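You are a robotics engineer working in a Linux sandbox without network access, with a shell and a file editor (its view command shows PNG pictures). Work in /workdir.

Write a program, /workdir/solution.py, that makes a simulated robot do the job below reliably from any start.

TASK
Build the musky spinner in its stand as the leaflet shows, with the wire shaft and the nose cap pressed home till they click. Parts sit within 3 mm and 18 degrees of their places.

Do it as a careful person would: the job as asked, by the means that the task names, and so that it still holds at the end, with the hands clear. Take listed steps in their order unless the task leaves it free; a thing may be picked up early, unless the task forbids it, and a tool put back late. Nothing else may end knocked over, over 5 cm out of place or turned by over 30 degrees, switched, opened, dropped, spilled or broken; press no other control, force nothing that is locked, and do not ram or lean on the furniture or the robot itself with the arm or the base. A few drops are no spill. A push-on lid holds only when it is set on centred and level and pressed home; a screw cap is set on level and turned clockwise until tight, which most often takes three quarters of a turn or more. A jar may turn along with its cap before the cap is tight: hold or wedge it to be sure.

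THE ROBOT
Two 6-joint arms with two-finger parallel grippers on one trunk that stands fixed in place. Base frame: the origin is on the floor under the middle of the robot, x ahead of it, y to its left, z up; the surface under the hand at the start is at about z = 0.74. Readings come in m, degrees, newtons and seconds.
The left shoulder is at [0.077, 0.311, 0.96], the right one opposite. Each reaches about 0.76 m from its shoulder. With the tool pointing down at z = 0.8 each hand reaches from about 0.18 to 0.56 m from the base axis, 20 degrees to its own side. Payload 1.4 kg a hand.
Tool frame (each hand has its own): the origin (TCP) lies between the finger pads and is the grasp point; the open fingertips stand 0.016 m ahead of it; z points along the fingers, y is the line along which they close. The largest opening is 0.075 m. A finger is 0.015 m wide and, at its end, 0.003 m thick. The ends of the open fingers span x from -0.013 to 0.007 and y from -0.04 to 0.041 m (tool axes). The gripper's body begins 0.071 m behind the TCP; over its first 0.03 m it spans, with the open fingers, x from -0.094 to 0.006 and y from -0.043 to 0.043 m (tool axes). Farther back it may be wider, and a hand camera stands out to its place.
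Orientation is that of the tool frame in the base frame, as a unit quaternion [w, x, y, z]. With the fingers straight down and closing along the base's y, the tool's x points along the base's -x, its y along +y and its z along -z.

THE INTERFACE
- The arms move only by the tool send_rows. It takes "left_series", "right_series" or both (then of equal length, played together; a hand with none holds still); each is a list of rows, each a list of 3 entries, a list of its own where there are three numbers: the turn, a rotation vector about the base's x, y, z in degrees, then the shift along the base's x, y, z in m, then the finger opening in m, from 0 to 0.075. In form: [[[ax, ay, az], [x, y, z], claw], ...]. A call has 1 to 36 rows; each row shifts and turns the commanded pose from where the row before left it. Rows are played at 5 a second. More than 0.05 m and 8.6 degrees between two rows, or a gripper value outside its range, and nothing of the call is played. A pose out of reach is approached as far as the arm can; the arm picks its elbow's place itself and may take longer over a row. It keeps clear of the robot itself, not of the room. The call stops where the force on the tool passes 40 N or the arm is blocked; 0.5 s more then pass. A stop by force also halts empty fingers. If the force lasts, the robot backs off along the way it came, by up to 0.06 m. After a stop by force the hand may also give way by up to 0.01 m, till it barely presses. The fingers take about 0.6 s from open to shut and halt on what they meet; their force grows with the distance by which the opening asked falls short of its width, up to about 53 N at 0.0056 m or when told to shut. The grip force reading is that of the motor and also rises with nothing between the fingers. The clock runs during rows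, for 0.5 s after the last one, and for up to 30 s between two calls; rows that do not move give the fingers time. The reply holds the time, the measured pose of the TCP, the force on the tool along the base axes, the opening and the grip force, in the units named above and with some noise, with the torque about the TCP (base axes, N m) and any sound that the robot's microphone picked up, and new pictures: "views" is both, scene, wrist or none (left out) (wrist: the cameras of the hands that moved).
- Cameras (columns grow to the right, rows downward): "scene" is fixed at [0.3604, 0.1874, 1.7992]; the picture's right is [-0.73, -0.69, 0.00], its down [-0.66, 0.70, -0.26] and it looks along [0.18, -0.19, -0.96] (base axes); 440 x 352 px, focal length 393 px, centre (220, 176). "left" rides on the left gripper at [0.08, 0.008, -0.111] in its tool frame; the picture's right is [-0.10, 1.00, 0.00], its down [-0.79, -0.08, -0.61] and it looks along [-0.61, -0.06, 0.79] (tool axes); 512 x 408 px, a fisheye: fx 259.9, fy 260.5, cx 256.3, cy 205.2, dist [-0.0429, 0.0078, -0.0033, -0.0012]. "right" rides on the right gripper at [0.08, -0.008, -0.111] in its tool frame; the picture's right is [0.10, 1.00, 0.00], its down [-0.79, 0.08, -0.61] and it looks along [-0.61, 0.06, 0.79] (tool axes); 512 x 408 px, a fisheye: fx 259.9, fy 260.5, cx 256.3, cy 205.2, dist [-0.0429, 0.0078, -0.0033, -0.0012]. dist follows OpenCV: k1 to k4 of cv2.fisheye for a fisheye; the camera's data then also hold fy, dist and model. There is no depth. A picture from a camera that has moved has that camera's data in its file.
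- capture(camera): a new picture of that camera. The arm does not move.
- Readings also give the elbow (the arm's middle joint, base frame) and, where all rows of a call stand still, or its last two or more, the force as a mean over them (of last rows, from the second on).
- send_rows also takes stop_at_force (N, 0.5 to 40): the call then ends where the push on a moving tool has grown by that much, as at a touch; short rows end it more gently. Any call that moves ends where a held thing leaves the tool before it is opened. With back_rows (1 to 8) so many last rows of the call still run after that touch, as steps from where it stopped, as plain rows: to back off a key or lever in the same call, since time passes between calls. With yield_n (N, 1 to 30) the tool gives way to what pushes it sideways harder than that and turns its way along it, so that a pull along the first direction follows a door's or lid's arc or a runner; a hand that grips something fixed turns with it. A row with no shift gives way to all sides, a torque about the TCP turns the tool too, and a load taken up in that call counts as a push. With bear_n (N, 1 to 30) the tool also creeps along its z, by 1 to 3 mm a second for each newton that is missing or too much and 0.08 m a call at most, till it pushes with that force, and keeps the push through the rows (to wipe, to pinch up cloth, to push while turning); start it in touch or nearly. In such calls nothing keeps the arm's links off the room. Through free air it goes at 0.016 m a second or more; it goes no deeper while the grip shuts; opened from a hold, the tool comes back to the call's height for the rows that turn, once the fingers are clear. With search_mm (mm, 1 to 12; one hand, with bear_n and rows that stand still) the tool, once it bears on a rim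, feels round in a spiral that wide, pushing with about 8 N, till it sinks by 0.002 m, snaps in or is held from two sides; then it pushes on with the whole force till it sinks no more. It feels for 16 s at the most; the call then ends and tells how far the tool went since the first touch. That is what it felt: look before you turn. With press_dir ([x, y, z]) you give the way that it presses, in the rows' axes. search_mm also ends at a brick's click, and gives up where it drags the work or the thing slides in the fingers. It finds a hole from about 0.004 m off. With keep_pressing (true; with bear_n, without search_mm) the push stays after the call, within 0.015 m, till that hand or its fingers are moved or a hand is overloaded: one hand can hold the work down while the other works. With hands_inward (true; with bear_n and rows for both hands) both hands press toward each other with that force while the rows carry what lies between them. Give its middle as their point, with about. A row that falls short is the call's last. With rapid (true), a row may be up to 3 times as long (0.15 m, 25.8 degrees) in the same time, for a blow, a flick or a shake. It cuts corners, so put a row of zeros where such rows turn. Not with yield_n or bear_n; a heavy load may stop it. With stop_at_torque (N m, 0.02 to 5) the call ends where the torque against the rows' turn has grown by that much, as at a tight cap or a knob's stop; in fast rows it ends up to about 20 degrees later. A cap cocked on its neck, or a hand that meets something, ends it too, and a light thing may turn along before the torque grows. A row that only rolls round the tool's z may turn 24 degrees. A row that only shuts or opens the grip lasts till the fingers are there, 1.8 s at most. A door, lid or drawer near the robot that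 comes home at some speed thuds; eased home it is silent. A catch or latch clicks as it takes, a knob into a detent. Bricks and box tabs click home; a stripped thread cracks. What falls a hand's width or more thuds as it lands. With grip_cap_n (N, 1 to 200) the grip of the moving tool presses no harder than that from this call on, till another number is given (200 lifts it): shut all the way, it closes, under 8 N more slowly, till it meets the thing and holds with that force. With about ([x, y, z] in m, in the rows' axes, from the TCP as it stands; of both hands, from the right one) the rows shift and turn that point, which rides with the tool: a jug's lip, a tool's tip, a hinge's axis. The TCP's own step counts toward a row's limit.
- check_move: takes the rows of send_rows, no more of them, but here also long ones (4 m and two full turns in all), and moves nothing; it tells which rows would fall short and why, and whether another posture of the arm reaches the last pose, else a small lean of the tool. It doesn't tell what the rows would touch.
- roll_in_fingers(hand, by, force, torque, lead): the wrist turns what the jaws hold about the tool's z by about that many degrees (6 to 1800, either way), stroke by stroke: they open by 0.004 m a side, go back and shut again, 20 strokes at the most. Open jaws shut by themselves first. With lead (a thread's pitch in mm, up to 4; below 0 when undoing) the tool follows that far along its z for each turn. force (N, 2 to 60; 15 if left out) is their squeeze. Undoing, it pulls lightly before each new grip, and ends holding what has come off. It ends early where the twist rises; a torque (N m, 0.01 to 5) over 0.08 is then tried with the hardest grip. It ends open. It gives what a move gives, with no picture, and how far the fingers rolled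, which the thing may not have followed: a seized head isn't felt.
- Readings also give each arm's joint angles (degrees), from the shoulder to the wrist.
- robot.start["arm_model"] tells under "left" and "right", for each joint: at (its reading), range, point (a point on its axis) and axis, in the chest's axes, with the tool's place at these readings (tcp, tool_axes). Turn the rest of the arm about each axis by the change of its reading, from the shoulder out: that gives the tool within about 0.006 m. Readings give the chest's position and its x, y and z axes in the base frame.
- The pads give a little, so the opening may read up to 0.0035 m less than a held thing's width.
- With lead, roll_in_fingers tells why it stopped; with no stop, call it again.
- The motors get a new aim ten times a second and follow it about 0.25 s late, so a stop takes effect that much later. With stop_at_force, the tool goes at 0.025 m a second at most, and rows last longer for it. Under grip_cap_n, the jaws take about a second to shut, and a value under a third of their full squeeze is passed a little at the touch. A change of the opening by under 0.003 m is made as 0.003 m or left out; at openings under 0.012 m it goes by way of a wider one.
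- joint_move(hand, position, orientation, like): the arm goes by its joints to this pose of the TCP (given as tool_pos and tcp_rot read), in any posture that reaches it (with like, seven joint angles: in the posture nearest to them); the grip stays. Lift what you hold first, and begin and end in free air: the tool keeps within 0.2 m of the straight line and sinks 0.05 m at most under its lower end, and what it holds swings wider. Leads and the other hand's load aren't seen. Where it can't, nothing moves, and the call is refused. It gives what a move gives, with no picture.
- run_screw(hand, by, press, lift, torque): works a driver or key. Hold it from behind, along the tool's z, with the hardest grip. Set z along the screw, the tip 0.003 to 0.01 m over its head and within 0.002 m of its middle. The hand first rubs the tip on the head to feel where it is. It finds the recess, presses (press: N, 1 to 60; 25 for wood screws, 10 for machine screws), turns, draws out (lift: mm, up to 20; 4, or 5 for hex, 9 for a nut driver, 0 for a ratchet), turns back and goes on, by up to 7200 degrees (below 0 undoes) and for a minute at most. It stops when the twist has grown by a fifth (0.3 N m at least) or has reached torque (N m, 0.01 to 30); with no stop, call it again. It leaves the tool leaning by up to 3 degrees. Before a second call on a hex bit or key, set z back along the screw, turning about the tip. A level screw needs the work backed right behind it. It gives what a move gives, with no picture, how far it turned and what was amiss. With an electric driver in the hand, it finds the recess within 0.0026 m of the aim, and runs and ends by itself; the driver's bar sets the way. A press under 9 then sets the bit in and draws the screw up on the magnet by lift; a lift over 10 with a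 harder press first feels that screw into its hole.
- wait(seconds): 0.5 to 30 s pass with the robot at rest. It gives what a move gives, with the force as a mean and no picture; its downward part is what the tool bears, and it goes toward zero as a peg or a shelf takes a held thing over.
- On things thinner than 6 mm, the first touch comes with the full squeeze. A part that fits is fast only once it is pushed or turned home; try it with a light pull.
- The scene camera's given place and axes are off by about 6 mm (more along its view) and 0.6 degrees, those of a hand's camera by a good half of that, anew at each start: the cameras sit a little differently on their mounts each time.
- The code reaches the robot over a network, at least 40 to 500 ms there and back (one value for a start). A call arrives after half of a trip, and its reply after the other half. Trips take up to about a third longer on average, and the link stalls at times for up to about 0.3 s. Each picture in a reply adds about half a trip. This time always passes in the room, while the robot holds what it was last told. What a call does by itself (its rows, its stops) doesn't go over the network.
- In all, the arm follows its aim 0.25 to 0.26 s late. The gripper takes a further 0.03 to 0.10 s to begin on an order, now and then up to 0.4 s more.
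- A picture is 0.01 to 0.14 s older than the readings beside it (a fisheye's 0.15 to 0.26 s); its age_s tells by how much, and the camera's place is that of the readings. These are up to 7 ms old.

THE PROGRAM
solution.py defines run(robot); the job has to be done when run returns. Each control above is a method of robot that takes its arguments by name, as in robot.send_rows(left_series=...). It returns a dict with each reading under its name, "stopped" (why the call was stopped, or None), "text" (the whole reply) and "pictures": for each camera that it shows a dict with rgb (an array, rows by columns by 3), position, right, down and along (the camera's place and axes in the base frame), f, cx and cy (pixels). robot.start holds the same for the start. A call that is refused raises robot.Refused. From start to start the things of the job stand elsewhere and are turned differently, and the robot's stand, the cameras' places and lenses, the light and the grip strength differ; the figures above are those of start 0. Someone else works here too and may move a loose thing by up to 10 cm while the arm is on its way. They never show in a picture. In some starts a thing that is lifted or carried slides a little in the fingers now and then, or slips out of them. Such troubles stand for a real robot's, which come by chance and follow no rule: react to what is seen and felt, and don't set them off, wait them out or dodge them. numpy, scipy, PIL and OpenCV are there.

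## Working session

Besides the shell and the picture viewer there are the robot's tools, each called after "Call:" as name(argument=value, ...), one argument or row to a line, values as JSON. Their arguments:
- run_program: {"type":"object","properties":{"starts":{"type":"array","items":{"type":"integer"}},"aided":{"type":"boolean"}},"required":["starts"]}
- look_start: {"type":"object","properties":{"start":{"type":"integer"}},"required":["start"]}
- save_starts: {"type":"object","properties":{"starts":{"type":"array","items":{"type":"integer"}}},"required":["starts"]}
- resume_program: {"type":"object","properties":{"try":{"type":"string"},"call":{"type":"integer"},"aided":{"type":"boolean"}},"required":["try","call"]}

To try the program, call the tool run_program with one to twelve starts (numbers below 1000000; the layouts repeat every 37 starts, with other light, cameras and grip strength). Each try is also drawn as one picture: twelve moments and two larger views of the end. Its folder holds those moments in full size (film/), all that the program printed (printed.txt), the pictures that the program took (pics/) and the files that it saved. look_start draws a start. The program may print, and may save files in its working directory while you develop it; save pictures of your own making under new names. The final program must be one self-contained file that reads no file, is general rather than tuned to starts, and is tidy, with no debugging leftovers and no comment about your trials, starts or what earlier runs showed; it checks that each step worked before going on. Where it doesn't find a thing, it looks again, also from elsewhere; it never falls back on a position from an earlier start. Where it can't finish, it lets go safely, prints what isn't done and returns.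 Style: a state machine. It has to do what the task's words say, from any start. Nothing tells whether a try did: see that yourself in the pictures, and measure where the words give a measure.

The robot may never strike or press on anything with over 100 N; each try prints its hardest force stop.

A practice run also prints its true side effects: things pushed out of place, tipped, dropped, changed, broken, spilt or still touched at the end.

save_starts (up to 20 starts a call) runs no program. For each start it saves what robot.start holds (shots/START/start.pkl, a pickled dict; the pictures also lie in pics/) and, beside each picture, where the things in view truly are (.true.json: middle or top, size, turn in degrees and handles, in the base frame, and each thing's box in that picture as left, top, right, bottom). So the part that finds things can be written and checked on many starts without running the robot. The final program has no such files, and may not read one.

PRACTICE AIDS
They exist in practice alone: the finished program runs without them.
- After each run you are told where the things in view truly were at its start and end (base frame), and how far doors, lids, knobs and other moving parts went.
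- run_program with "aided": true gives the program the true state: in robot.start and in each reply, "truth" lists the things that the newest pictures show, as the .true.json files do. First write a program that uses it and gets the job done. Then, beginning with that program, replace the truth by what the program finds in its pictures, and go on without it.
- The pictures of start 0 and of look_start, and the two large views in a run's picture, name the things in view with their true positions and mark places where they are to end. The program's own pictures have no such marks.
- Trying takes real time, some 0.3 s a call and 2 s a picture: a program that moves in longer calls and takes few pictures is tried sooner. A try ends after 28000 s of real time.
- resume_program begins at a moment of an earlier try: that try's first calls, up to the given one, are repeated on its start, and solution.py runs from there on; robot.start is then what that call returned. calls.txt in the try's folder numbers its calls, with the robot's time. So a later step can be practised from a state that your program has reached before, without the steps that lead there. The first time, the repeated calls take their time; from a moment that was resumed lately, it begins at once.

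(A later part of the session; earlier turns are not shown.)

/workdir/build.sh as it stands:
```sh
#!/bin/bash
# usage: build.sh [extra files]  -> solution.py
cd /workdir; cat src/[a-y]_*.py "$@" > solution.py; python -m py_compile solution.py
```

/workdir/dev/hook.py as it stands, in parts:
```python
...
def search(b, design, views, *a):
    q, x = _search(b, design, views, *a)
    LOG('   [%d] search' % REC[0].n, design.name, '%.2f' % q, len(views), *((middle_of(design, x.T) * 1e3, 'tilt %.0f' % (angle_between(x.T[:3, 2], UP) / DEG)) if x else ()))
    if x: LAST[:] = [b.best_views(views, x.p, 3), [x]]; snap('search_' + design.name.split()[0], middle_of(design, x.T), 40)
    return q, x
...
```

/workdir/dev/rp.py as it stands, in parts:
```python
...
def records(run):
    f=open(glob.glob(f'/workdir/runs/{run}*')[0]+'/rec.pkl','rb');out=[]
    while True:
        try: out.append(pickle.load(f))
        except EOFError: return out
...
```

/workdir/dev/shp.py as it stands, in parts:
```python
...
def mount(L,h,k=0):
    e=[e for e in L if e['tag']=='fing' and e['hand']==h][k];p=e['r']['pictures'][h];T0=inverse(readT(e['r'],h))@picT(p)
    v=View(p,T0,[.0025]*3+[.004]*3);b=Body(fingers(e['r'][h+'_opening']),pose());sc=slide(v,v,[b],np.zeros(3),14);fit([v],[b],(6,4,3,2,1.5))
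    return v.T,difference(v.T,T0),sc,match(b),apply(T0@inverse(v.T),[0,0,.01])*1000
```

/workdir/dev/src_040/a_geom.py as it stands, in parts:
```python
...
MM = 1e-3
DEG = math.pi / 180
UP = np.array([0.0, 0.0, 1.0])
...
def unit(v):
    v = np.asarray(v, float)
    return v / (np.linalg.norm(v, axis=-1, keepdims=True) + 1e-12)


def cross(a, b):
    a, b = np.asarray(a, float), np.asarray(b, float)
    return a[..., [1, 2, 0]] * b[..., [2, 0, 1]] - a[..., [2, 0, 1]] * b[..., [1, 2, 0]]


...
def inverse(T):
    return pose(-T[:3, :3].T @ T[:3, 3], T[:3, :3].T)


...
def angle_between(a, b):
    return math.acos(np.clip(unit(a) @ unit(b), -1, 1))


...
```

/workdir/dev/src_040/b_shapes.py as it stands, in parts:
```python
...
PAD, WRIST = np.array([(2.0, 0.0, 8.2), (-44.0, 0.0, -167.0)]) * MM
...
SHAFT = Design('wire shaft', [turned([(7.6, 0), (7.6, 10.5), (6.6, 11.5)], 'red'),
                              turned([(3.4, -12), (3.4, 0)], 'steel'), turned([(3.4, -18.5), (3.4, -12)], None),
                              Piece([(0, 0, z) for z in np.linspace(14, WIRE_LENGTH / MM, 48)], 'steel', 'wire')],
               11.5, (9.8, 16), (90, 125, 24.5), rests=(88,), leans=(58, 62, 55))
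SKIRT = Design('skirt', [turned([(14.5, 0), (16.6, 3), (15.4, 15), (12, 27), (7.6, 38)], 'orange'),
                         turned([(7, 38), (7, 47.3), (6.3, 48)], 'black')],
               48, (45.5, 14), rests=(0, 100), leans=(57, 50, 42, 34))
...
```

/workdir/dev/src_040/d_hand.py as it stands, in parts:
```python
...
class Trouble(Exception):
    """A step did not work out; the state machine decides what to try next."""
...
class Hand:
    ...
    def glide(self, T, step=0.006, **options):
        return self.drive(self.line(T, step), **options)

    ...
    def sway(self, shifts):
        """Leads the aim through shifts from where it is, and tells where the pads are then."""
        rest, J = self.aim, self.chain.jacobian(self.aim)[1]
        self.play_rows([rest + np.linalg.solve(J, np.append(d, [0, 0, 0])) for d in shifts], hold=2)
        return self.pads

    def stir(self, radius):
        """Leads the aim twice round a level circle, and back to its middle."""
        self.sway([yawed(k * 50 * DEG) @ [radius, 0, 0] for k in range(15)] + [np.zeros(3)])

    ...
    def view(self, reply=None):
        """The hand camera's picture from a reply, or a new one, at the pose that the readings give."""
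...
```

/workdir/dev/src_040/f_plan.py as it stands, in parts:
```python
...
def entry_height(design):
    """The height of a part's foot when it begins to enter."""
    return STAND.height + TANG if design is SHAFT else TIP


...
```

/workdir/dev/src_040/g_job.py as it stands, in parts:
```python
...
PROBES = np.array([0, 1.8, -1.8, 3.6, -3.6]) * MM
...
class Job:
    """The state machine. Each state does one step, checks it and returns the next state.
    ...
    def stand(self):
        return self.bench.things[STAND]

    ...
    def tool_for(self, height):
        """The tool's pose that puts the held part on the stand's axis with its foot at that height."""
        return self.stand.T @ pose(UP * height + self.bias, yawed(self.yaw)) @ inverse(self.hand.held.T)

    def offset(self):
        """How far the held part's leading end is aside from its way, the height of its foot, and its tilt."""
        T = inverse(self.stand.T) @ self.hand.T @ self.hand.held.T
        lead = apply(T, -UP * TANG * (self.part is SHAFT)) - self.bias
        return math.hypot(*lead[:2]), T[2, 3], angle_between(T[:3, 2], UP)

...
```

```bash
cd /workdir; cat > dev/tug.py <<'EOF'
# dev only (aided): deliberate off-centre trials before each real threading
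import json
_ST = int(re.search(r'start(\d+)', os.getcwd())[1]); _RNG = np.random.default_rng(_ST)
TRIALS = collections.Counter(); _TF = open('trials.json', 'w')
def true_offset(job):
    things = REC[0].last.get('truth') or []
    things = things['things'] if isinstance(things, dict) else things
    shaft = [t for t in things if 'shaft' in t['name']]
    word = job.part.name.split()[-1]
    parts = [t for t in things if word in t['name'] and t['foot_top_z'][1] > 0.995]
    if not shaft or not parts: return None
    p = max(parts, key=lambda t: t['foot_top_z'][1])
    return ((np.array(p['centre']) - shaft[0]['centre']) * 1e3).round(1).tolist() + [p.get('tilt'), shaft[0].get('tilt')]
def depth_of(hand): return unit((hand.T[:3, :3] @ (PAD - hand.mount[:3, 3])) * [1, 1, 0])
def set_bias(job):
    TRIALS[job.part] += 1
    n = 0 if job.part in (SHAFT, SKIRT) else 2 if job.part.tiny else 1
    job.trial = TRIALS[job.part] <= n
    job.bias = depth_of(job.hand) * _RNG.choice([-1, 1]) * _RNG.uniform(2.5, 7.5) * MM * job.trial
_offer = Job.offer
def offer(job):
    nxt = _offer(job); set_bias(job); return nxt
Job.offer = offer
def thread(job):
    hand, entry = job.hand, entry_height(job.part); depth = depth_of(hand); across = cross(UP, depth)
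    if job.part is SHAFT: return _thread(job)
    def off():
        T = inverse(job.stand.T) @ hand.T @ hand.held.T; l = T[:3, 3] - job.bias
        return np.round([l @ depth * 1e3, l @ across * 1e3, (T[2, 3] - entry) * 1e3], 2).tolist()
    o = dict(n=REC[0].n, part=job.part.name, hand=hand.name, lean=angle_between(hand.held.T[:3, 2], -UP) / DEG, trial=job.trial, bias=job.bias @ depth * 1e3,
             depth=depth[:2].tolist(), before=off(), true_before=true_offset(job))
    hand.glide(job.tool_for(entry - 6 * MM), 0.0015, free=False, hold=2); o['first'] = off()
    if job.offset()[1] > entry - 3 * MM: hand.stir(1.8 * MM); o['stirred'] = off()
    on = False
    if job.offset()[1] < entry - 2.5 * MM:
        hand.glide(job.tool_for(entry - 9 * MM), 0.0015, free=False, hold=2); o['down'] = off()
        if job.offset()[1] < entry - 5 * MM and job.part is not SKIRT:
            hand.view(); o['true_down'] = true_offset(job); p0 = hand.pads
            for name, way in (('side', across), ('deep', depth)):
                o[name] = [np.round([(p - p0) @ depth * 1e3, (p - p0) @ across * 1e3, (p - p0)[2] * 1e3], 2).tolist() for p in
                           [hand.sway(np.outer(steps, way) * MM) for steps in ((3, 6), (-4, -8, -12), (3, 6))]]
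            hand.view(); o['true_after'] = t = true_offset(job)
            on = t is None or math.hypot(*t[:2]) < 3.2
        else: on = job.offset()[1] < entry - 5 * MM
    o['on'] = on; print(json.dumps(o), file=_TF, flush=True)
    if on and not job.trial: return job.lower
    hand.glide(job.tool_for(entry + 12 * MM), 0.002, hold=2)
    if job.trial: set_bias(job); return job.align
    job.probes += 1
    if job.probes == len(PROBES): raise Trouble(f'the {job.part.name} does not go on')
    job.bias = PROBES[job.probes] * depth
    return job.align
_thread = Job.thread
Job.thread = thread
EOF
./build.sh dev/hook.py dev/tug.py && echo built
```

```text
built
```

Call:
run_program(
  starts=[75,64,99,108,113,78],
  aided=true,
)

```text
start 75: the program ran to its end; ended at 366 s after 145 calls; force stops 0; side effects: sp skirt is still touched; picture: runs/041_start75/film.png
truly, at the start (base frame, m): wire stand middle [0.476, -0.031, 0.78], turned 92.0 degrees; silicone skirt middle [0.446, 0.266, 0.773], turned -154.0 degrees; bullet weight middle [0.396, 0.154, 0.774], turned -91.0 degrees; glass bead middle [0.38, -0.106, 0.769], turned -91.0 degrees; brass body middle [0.418, 0.223, 0.776], turned -91.0 degrees; glass bead middle [0.378, -0.176, 0.769], turned -91.0 degrees; large twin spoon middle [0.587, -0.205, 0.775], turned -117.0 degrees; glass bead middle [0.45, -0.107, 0.769], turned -91.0 degrees; glass bead middle [0.448, -0.177, 0.769], turned -91.0 degrees; small twin spoon middle [0.419, 0.152, 0.76], turned -171.0 degrees; wire shaft middle [0.576, 0.145, 0.865], turned -91.0 degrees; nose cap middle [0.476, 0.162, 0.776], turned -91.0 degrees; spinner kit board middle [0.483, 0.022, 0.77], turned -91.0 degrees; folded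 teal t-shirt middle [0.482, -0.402, 0.792], turned -90.0 degrees; folded teal t-shirt middle [0.487, -0.407, 0.771], turned -89.0 degrees; folded teal t-shirt middle [0.489, -0.403, 0.75], turned -91.0 degrees
truly, at the end (base frame, m): wire stand middle [0.392, 0.007, 0.78], turned 86.0 degrees; silicone skirt middle [0.391, 0.007, 1.028], turned 163.0 degrees; bullet weight middle [0.396, 0.154, 0.774], turned -91.0 degrees; glass bead middle [0.38, -0.106, 0.769], turned -91.0 degrees; brass body middle [0.418, 0.223, 0.776], turned -91.0 degrees; glass bead middle [0.378, -0.176, 0.769], turned -91.0 degrees; large twin spoon middle [0.58, -0.201, 0.774], turned -117.0 degrees; glass bead middle [0.45, -0.107, 0.769], turned -91.0 degrees; glass bead middle [0.448, -0.177, 0.769], turned -91.0 degrees; small twin spoon middle [0.419, 0.152, 0.76], turned -171.0 degrees; wire shaft middle [0.392, 0.007, 0.903], turned -73.0 degrees; nose cap middle [0.476, 0.162, 0.776], turned -91.0 degrees; spinner kit board middle [0.483, 0.022, 0.77], turned -91.0 degrees; folded teal t-shirt middle [0.482, -0.402, 0.792], turned -90.0 degrees; folded teal t-shirt middle [0.487, -0.407, 0.771], turned -89.0 degrees; folded teal t-shirt middle [0.489, -0.403, 0.75], turned -91.0 degrees
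TypeError('Object of type bool is not JSON serializable')

start 64: the program ran to its end; ended at 468 s after 186 calls; force stops 0; side effects: sp skirt is still touched; picture: runs/041_start64/film.png
truly, at the start (base frame, m): wire stand middle [0.39, 0.129, 0.78], turned 126.0 degrees; silicone skirt middle [0.622, 0.381, 0.773], turned -157.0 degrees; bullet weight middle [0.4, 0.27, 0.774], turned -92.0 degrees; glass bead middle [0.38, 0.011, 0.769], turned -92.0 degrees; brass body middle [0.422, 0.34, 0.776], turned -92.0 degrees; glass bead middle [0.377, -0.059, 0.769], turned -92.0 degrees; large twin spoon middle [0.618, -0.056, 0.775], turned 98.0 degrees; glass bead middle [0.45, 0.008, 0.769], turned -92.0 degrees; glass bead middle [0.447, -0.062, 0.769], turned -92.0 degrees; small twin spoon middle [0.519, 0.043, 0.76], turned -176.0 degrees; wire shaft middle [0.579, 0.259, 0.865], turned -92.0 degrees; nose cap middle [0.48, 0.277, 0.776], turned -92.0 degrees; teal t-shirt middle [0.476, 0.564, 0.779], its own corners (two of the hem, then the upper outer ends) [[0.471, 0.483, 0.746], [0.453, 0.559, 0.745], [0.574, 0.581, 0.745], [0.403, 0.503, 0.747]], the middle of its top edge [0.529, 0.656, 0.746], 17% lying open; shallow basket middle [0.486, 0.555, 0.78], turned 0.0 degrees; folded teal t-shirt middle [0.482, -0.302, 0.792], turned -90.0 degrees; spinner kit board middle [0.485, 0.137, 0.77], turned -92.0 degrees
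truly, at the end (base frame, m): wire stand middle [0.377, 0.097, 0.78], turned 126.0 degrees; silicone skirt middle [0.378, 0.098, 1.03], turned 170.0 degrees; bullet weight middle [0.4, 0.27, 0.774], turned -92.0 degrees; glass bead middle [0.38, 0.011, 0.769], turned -92.0 degrees; brass body middle [0.422, 0.34, 0.776], turned -92.0 degrees; glass bead middle [0.377, -0.059, 0.769], turned -92.0 degrees; large twin spoon middle [0.462, 0.201, 0.763], turned 102.0 degrees; glass bead middle [0.45, 0.008, 0.769], turned -92.0 degrees; glass bead middle [0.447, -0.062, 0.769], turned -92.0 degrees; small twin spoon middle [0.519, 0.043, 0.76], turned -176.0 degrees; wire shaft middle [0.377, 0.097, 0.903], turned 159.0 degrees; nose cap middle [0.48, 0.277, 0.776], turned -92.0 degrees; spinner kit board middle [0.485, 0.137, 0.77], turned -92.0 degrees; folded teal t-shirt middle [0.482, -0.302, 0.792], turned -90.0 degrees; folded teal t-shirt middle [0.487, -0.307, 0.771], turned -89.0 degrees; folded teal t-shirt middle [0.489, -0.303, 0.75], turned -91.0 degrees
TypeError('Object of type bool is not JSON serializable')

start 99: the program ran to its end; ended at 375 s after 146 calls; force stops 0; side effects: sp skirt is still touched; picture: runs/041_start99/film.png
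truly, at the start (base frame, m): wire stand middle [0.364, 0.142, 0.78], turned 16.0 degrees; silicone skirt middle [0.272, 0.355, 0.773], turned -160.0 degrees; bullet weight middle [0.303, 0.253, 0.774], turned -90.0 degrees; glass bead middle [0.294, -0.007, 0.769], turned -90.0 degrees; brass body middle [0.323, 0.323, 0.776], turned -90.0 degrees; glass bead middle [0.295, -0.077, 0.769], turned -90.0 degrees; large twin spoon middle [0.56, -0.088, 0.759], turned -178.0 degrees; glass bead middle [0.364, -0.007, 0.769], turned -90.0 degrees; glass bead middle [0.365, -0.077, 0.769], turned -90.0 degrees; small twin spoon middle [0.476, 0.174, 0.76], turned -120.0 degrees; wire shaft middle [0.483, 0.249, 0.865], turned -90.0 degrees; nose cap middle [0.383, 0.263, 0.776], turned -90.0 degrees; spinner kit board middle [0.394, 0.123, 0.77], turned -90.0 degrees; folded teal t-shirt middle [0.382, -0.302, 0.792], turned -90.0 degrees; folded teal t-shirt middle [0.386, -0.307, 0.771], turned -89.0 degrees; folded teal t-shirt middle [0.389, -0.303, 0.75], turned -91.0 degrees
truly, at the end (base frame, m): wire stand middle [0.384, 0.072, 0.78], turned 18.0 degrees; silicone skirt middle [0.385, 0.072, 1.027], turned 167.0 degrees; bullet weight middle [0.303, 0.253, 0.774], turned -90.0 degrees; glass bead middle [0.294, -0.007, 0.769], turned -90.0 degrees; brass body middle [0.322, 0.323, 0.776], turned -90.0 degrees; glass bead middle [0.295, -0.077, 0.769], turned -90.0 degrees; large twin spoon middle [0.56, -0.088, 0.759], turned -178.0 degrees; glass bead middle [0.364, -0.007, 0.769], turned -90.0 degrees; glass bead middle [0.365, -0.077, 0.769], turned -90.0 degrees; small twin spoon middle [0.476, 0.174, 0.76], turned -120.0 degrees; wire shaft middle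 [0.384, 0.072, 0.903], turned -121.0 degrees; nose cap middle [0.383, 0.263, 0.776], turned -90.0 degrees; spinner kit board middle [0.394, 0.123, 0.77], turned -90.0 degrees; spinner leaflet middle [0.712, 0.073, 0.873], turned -93.0 degrees
TypeError('Object of type bool is not JSON serializable')

start 108: the program ran to its end; ended at 304 s after 123 calls; force stops 0; side effects: sp skirt is still touched; picture: runs/041_start108/film.png
truly, at the start (base frame, m): wire stand middle [0.484, -0.021, 0.78], turned -28.0 degrees; silicone skirt middle [0.586, 0.211, 0.773], turned -132.0 degrees; bullet weight middle [0.457, 0.124, 0.774], turned -91.0 degrees; glass bead middle [0.444, -0.136, 0.769], turned -91.0 degrees; brass body middle [0.478, 0.194, 0.776], turned -91.0 degrees; glass bead middle [0.444, -0.205, 0.769], turned -68.0 degrees; large twin spoon middle [0.431, -0.223, 0.764], turned 96.0 degrees; glass bead middle [0.514, -0.136, 0.769], turned -91.0 degrees; glass bead middle [0.513, -0.206, 0.769], turned -91.0 degrees; small twin spoon middle [0.708, -0.017, 0.756], turned 7.0 degrees; wire shaft middle [0.637, 0.117, 0.865], turned -91.0 degrees; nose cap middle [0.537, 0.133, 0.776], turned -91.0 degrees; teal t-shirt middle [0.526, 0.414, 0.779], its own corners (two of the hem, then the upper outer ends) [[0.521, 0.333, 0.746], [0.503, 0.409, 0.745], [0.624, 0.43, 0.745], [0.453, 0.353, 0.747]], the middle of its top edge [0.579, 0.505, 0.746], 17% lying open; shallow basket middle [0.536, 0.405, 0.78], turned 0.0 degrees; folded teal t-shirt middle [0.532, -0.452, 0.792], turned -90.0 degrees; folded teal t-shirt middle [0.536, -0.457, 0.771], turned -89.0 degrees
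truly, at the end (base frame, m): wire stand middle [0.483, -0.021, 0.78], turned -28.0 degrees; silicone skirt middle [0.484, -0.02, 1.027], turned -161.0 degrees; bullet weight middle [0.457, 0.124, 0.774], turned -91.0 degrees; glass bead middle [0.444, -0.135, 0.769], turned -91.0 degrees; brass body middle [0.478, 0.194, 0.776], turned -91.0 degrees; glass bead middle [0.444, -0.205, 0.769], turned -67.0 degrees; large twin spoon middle [0.431, -0.223, 0.764], turned 96.0 degrees; glass bead middle [0.514, -0.136, 0.769], turned -91.0 degrees; glass bead middle [0.513, -0.206, 0.769], turned -91.0 degrees; small twin spoon middle [0.708, -0.017, 0.756], turned 7.0 degrees; wire shaft middle [0.483, -0.021, 0.903], turned -91.0 degrees; nose cap middle [0.537, 0.133, 0.776], turned -91.0 degrees; spinner kit board middle [0.546, -0.007, 0.77], turned -91.0 degrees; folded teal t-shirt middle [0.532, -0.452, 0.792], turned -90.0 degrees; folded teal t-shirt middle [0.536, -0.457, 0.771], turned -89.0 degrees; spinner leaflet middle [0.867, -0.023, 0.873], turned -91.0 degrees
TypeError('Object of type bool is not JSON serializable')

start 113: the program ran to its end; ended at 346 s after 142 calls; force stops 0; side effects: sp skirt is still touched; picture: runs/041_start113/film.png
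truly, at the start (base frame, m): wire stand middle [0.441, 0.127, 0.78], turned -51.0 degrees; silicone skirt middle [0.588, 0.397, 0.773], turned -109.0 degrees; bullet weight middle [0.394, 0.255, 0.774], turned -92.0 degrees; glass bead middle [0.377, -0.004, 0.769], turned -92.0 degrees; brass body middle [0.416, 0.325, 0.776], turned -92.0 degrees; glass bead middle [0.375, -0.074, 0.769], turned -92.0 degrees; large twin spoon middle [0.581, -0.124, 0.775], turned -47.0 degrees; glass bead middle [0.447, -0.006, 0.769], turned -92.0 degrees; glass bead middle [0.445, -0.076, 0.769], turned -92.0 degrees; small twin spoon middle [0.642, 0.003, 0.756], turned 160.0 degrees; wire shaft middle [0.574, 0.245, 0.865], turned -92.0 degrees; nose cap middle [0.474, 0.263, 0.776], turned -92.0 degrees; teal t-shirt middle [0.476, 0.564, 0.779], its own corners (two of the hem, then the upper outer ends) [[0.471, 0.483, 0.746], [0.453, 0.559, 0.745], [0.574, 0.58, 0.745], [0.403, 0.503, 0.747]], the middle of its top edge [0.529, 0.655, 0.746], 17% lying open; folded teal t-shirt middle [0.482, -0.302, 0.792], turned -90.0 degrees; shallow basket middle [0.486, 0.555, 0.78], turned 0.0 degrees; folded teal t-shirt middle [0.486, -0.307, 0.771], turned -89.0 degrees
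truly, at the end (base frame, m): wire stand middle [0.397, 0.07, 0.78], turned -51.0 degrees; silicone skirt middle [0.397, 0.069, 1.029], turned 142.0 degrees; bullet weight middle [0.394, 0.255, 0.774], turned -92.0 degrees; glass bead middle [0.377, -0.004, 0.769], turned -92.0 degrees; brass body middle [0.416, 0.325, 0.776], turned -92.0 degrees; glass bead middle [0.375, -0.074, 0.769], turned -92.0 degrees; large twin spoon middle [0.616, -0.094, 0.763], turned -37.0 degrees; glass bead middle [0.447, -0.006, 0.769], turned -92.0 degrees; glass bead middle [0.445, -0.076, 0.769], turned -92.0 degrees; small twin spoon middle [0.642, 0.003, 0.756], turned 160.0 degrees; wire shaft middle [0.397, 0.07, 0.903], turned -112.0 degrees; nose cap middle [0.474, 0.263, 0.776], turned -92.0 degrees; spinner kit board middle [0.48, 0.123, 0.77], turned -92.0 degrees; folded teal t-shirt middle [0.482, -0.302, 0.792], turned -90.0 degrees; folded teal t-shirt middle [0.486, -0.307, 0.771], turned -89.0 degrees; folded teal t-shirt middle [0.489, -0.303, 0.75], turned -91.0 degrees
TypeError('Object of type bool is not JSON serializable')

start 78: the program ran to its end; ended at 375 s after 163 calls; force stops 0; side effects: sp skirt is still touched; picture: runs/041_start78/film.png
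truly, at the start (base frame, m): wire stand middle [0.493, 0.098, 0.78], turned 162.0 degrees; silicone skirt middle [0.487, 0.343, 0.773], turned -162.0 degrees; bullet weight middle [0.44, 0.22, 0.774], turned -89.0 degrees; glass bead middle [0.437, -0.04, 0.769], turned -89.0 degrees; brass body middle [0.459, 0.29, 0.776], turned -89.0 degrees; glass bead middle [0.439, -0.11, 0.769], turned -89.0 degrees; large twin spoon middle [0.522, -0.177, 0.775], turned 172.0 degrees; glass bead middle [0.507, -0.039, 0.769], turned -89.0 degrees; glass bead middle [0.509, -0.109, 0.769], turned -89.0 degrees; small twin spoon middle [0.614, 0.287, 0.761], turned -17.0 degrees; wire shaft middle [0.621, 0.219, 0.865], turned -89.0 degrees; nose cap middle [0.52, 0.232, 0.776], turned -89.0 degrees; folded teal t-shirt middle [0.532, -0.352, 0.792], turned -90.0 degrees; folded teal t-shirt middle [0.536, -0.357, 0.771], turned -89.0 degrees; teal t-shirt middle [0.526, 0.514, 0.779], its own corners (two of the hem, then the upper outer ends) [[0.521, 0.433, 0.746], [0.503, 0.509, 0.745], [0.624, 0.53, 0.745], [0.453, 0.453, 0.747]], the middle of its top edge [0.579, 0.605, 0.746], 17% lying open; folded teal t-shirt middle [0.539, -0.353, 0.75], turned -91.0 degrees
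truly, at the end (base frame, m): wire stand middle [0.418, 0.044, 0.78], turned 154.0 degrees; silicone skirt middle [0.417, 0.046, 1.031], turned 150.0 degrees; bullet weight middle [0.44, 0.22, 0.774], turned -89.0 degrees; glass bead middle [0.437, -0.04, 0.769], turned -89.0 degrees; brass body middle [0.459, 0.29, 0.776], turned -89.0 degrees; glass bead middle [0.439, -0.11, 0.769], turned -89.0 degrees; large twin spoon middle [0.53, -0.128, 0.763], turned 172.0 degrees; glass bead middle [0.507, -0.039, 0.769], turned -89.0 degrees; glass bead middle [0.509, -0.109, 0.769], turned -89.0 degrees; small twin spoon middle [0.614, 0.287, 0.761], turned -17.0 degrees; wire shaft middle [0.418, 0.044, 0.903], turned 169.0 degrees; nose cap middle [0.52, 0.232, 0.776], turned -89.0 degrees; spinner kit board middle [0.534, 0.092, 0.77], turned -89.0 degrees; folded teal t-shirt middle [0.532, -0.352, 0.792], turned -90.0 degrees; folded teal t-shirt middle [0.536, -0.357, 0.771], turned -89.0 degrees; folded teal t-shirt middle [0.539, -0.353, 0.75], turned -91.0 degrees
TypeError('Object of type bool is not JSON serializable')
```

```bash
cd /workdir; sed -i "s/o\['on'\] = on; print(json.dumps(o)/o['on'] = on; print(json.dumps(o, default=lambda x: x.item())/" dev/tug.py; cd dev; python3 - <<'EOF'
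from rp import *
L=records('041_start75')
for name,kw,r in L[-8:]:
    t=r.get('truth');print(r['n'],name,type(t),t and [(x['name'],x['centre'],x.get('foot_top_z'),x.get('tilt')) for x in (t['things'] if isinstance(t,dict) else t) if 'shaft' in x['name'] or 'skirt' in x['name'] or 'stand' in x['name']])
EOF
```

```text
138 capture <class 'list'> [('wire stand', [0.392, 0.007, 0.78], [0.749, 0.811], 0), ('silicone skirt', [0.392, 0.009, 1.053], [1.029, 1.078], 2), ('wire shaft', [0.392, 0.007, 0.903], [0.793, 1.013], 0)]
139 send_rows <class 'list'> [('wire stand', [0.392, 0.007, 0.78], [0.749, 0.811], 0), ('silicone skirt', [0.391, 0.008, 1.048], [1.023, 1.074], 3), ('wire shaft', [0.392, 0.007, 0.903], [0.793, 1.013], 0)]
140 capture <class 'list'> [('wire stand', [0.392, 0.007, 0.78], [0.749, 0.811], 0), ('silicone skirt', [0.391, 0.008, 1.048], [1.023, 1.074], 3), ('wire shaft', [0.392, 0.007, 0.903], [0.793, 1.013], 0)]
141 send_rows <class 'list'> [('wire stand', [0.392, 0.007, 0.78], [0.749, 0.811], 0), ('silicone skirt', [0.391, 0.007, 1.044], [1.019, 1.07], 4), ('wire shaft', [0.392, 0.007, 0.903], [0.793, 1.013], 0)]
142 capture <class 'list'> [('wire stand', [0.392, 0.007, 0.78], [0.749, 0.811], 0), ('silicone skirt', [0.391, 0.007, 1.044], [1.019, 1.07], 4), ('wire shaft', [0.392, 0.007, 0.903], [0.793, 1.013], 0)]
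143 send_rows <class 'list'> [('wire stand', [0.392, 0.007, 0.78], [0.749, 0.811], 0), ('silicone skirt', [0.392, 0.006, 1.035], [1.01, 1.061], 4), ('wire shaft', [0.392, 0.007, 0.903], [0.793, 1.013], 0)]
144 send_rows <class 'list'> [('wire stand', [0.392, 0.007, 0.78], [0.749, 0.811], 0), ('silicone skirt', [0.39, 0.007, 1.031], [1.005, 1.056], 4), ('wire shaft', [0.391, 0.007, 0.903], [0.793, 1.013], 0)]
145 send_rows <class 'list'> [('wire stand', [0.392, 0.007, 0.78], [0.749, 0.811], 0), ('silicone skirt', [0.391, 0.007, 1.028], [1.002, 1.053], 4), ('wire shaft', [0.392, 0.007, 0.903], [0.793, 1.013], 0)]
```

```bash
cd /workdir && ls && wc -l src/*.py && cat dev/tug.py
```

```text
__pycache__
build.sh
dev
go.sh
lg.sh
pics
runs
shots
solution.py
src
start0
tab.py
   169 src/a_geom.py
   185 src/b_shapes.py
   331 src/c_vision.py
   458 src/d_hand.py
   511 src/e_bench.py
   314 src/f_plan.py
   473 src/g_job.py
  2441 total
# dev only (aided): deliberate off-centre trials before each real threading
import json
_ST = int(re.search(r'start(\d+)', os.getcwd())[1]); _RNG = np.random.default_rng(_ST)
TRIALS = collections.Counter(); _TF = open('trials.json', 'w')
def true_offset(job):
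    things = REC[0].last.get('truth') or []
    things = things['things'] if isinstance(things, dict) else things
    shaft = [t for t in things if 'shaft' in t['name']]
    word = job.part.name.split()[-1]
    parts = [t for t in things if word in t['name'] and t['foot_top_z'][1] > 0.995]
    if not shaft or not parts: return None
    p = max(parts, key=lambda t: t['foot_top_z'][1])
    return ((np.array(p['centre']) - shaft[0]['centre']) * 1e3).round(1).tolist() + [p.get('tilt'), shaft[0].get('tilt')]
def depth_of(hand): return unit((hand.T[:3, :3] @ (PAD - hand.mount[:3, 3])) * [1, 1, 0])
def set_bias(job):
    TRIALS[job.part] += 1
    n = 0 if job.part in (SHAFT, SKIRT) else 2 if job.part.tiny else 1
    job.trial = TRIALS[job.part] <= n
    job.bias = depth_of(job.hand) * _RNG.choice([-1, 1]) * _RNG.uniform(2.5, 7.5) * MM * job.trial
_offer = Job.offer
def offer(job):
    nxt = _offer(job); set_bias(job); return nxt
Job.offer = offer
def thread(job):
    hand, entry = job.hand, entry_height(job.part); depth = depth_of(hand); across = cross(UP, depth)
    if job.part is SHAFT: return _thread(job)
    def off():
        T = inverse(job.stand.T) @ hand.T @ hand.held.T; l = T[:3, 3] - job.bias
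        return np.round([l @ depth * 1e3, l @ across * 1e3, (T[2, 3] - entry) * 1e3], 2).tolist()
    o = dict(n=REC[0].n, part=job.part.name, hand=hand.name, lean=angle_between(hand.held.T[:3, 2], -UP) / DEG, trial=job.trial, bias=job.bias @ depth * 1e3,
             depth=depth[:2].tolist(), before=off(), true_before=true_offset(job))
    hand.glide(job.tool_for(entry - 6 * MM), 0.0015, free=False, hold=2); o['first'] = off()
    if job.offset()[1] > entry - 3 * MM: hand.stir(1.8 * MM); o['stirred'] = off()
    on = False
    if job.offset()[1] < entry - 2.5 * MM:
        hand.glide(job.tool_for(entry - 9 * MM), 0.0015, free=False, hold=2); o['down'] = off()
        if job.offset()[1] < entry - 5 * MM and job.part is not SKIRT:
            hand.view(); o['true_down'] = true_offset(job); p0 = hand.pads
            for name, way in (('side', across), ('deep', depth)):
                o[name] = [np.round([(p - p0) @ depth * 1e3, (p - p0) @ across * 1e3, (p - p0)[2] * 1e3], 2).tolist() for p in
                           [hand.sway(np.outer(steps, way) * MM) for steps in ((3, 6), (-4, -8, -12), (3, 6))]]
            hand.view(); o['true_after'] = t = true_offset(job)
            on = t is None or math.hypot(*t[:2]) < 3.2
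        else: on = job.offset()[1] < entry - 5 * MM
    o['on'] = on; print(json.dumps(o, default=lambda x: x.item()), file=_TF, flush=True)
    if on and not job.trial: return job.lower
    hand.glide(job.tool_for(entry + 12 * MM), 0.002, hold=2)
    if job.trial: set_bias(job); return job.align
    job.probes += 1
    if job.probes == len(PROBES): raise Trouble(f'the {job.part.name} does not go on')
    job.bias = PROBES[job.probes] * depth
    return job.align
_thread = Job.thread
Job.thread = thread
```

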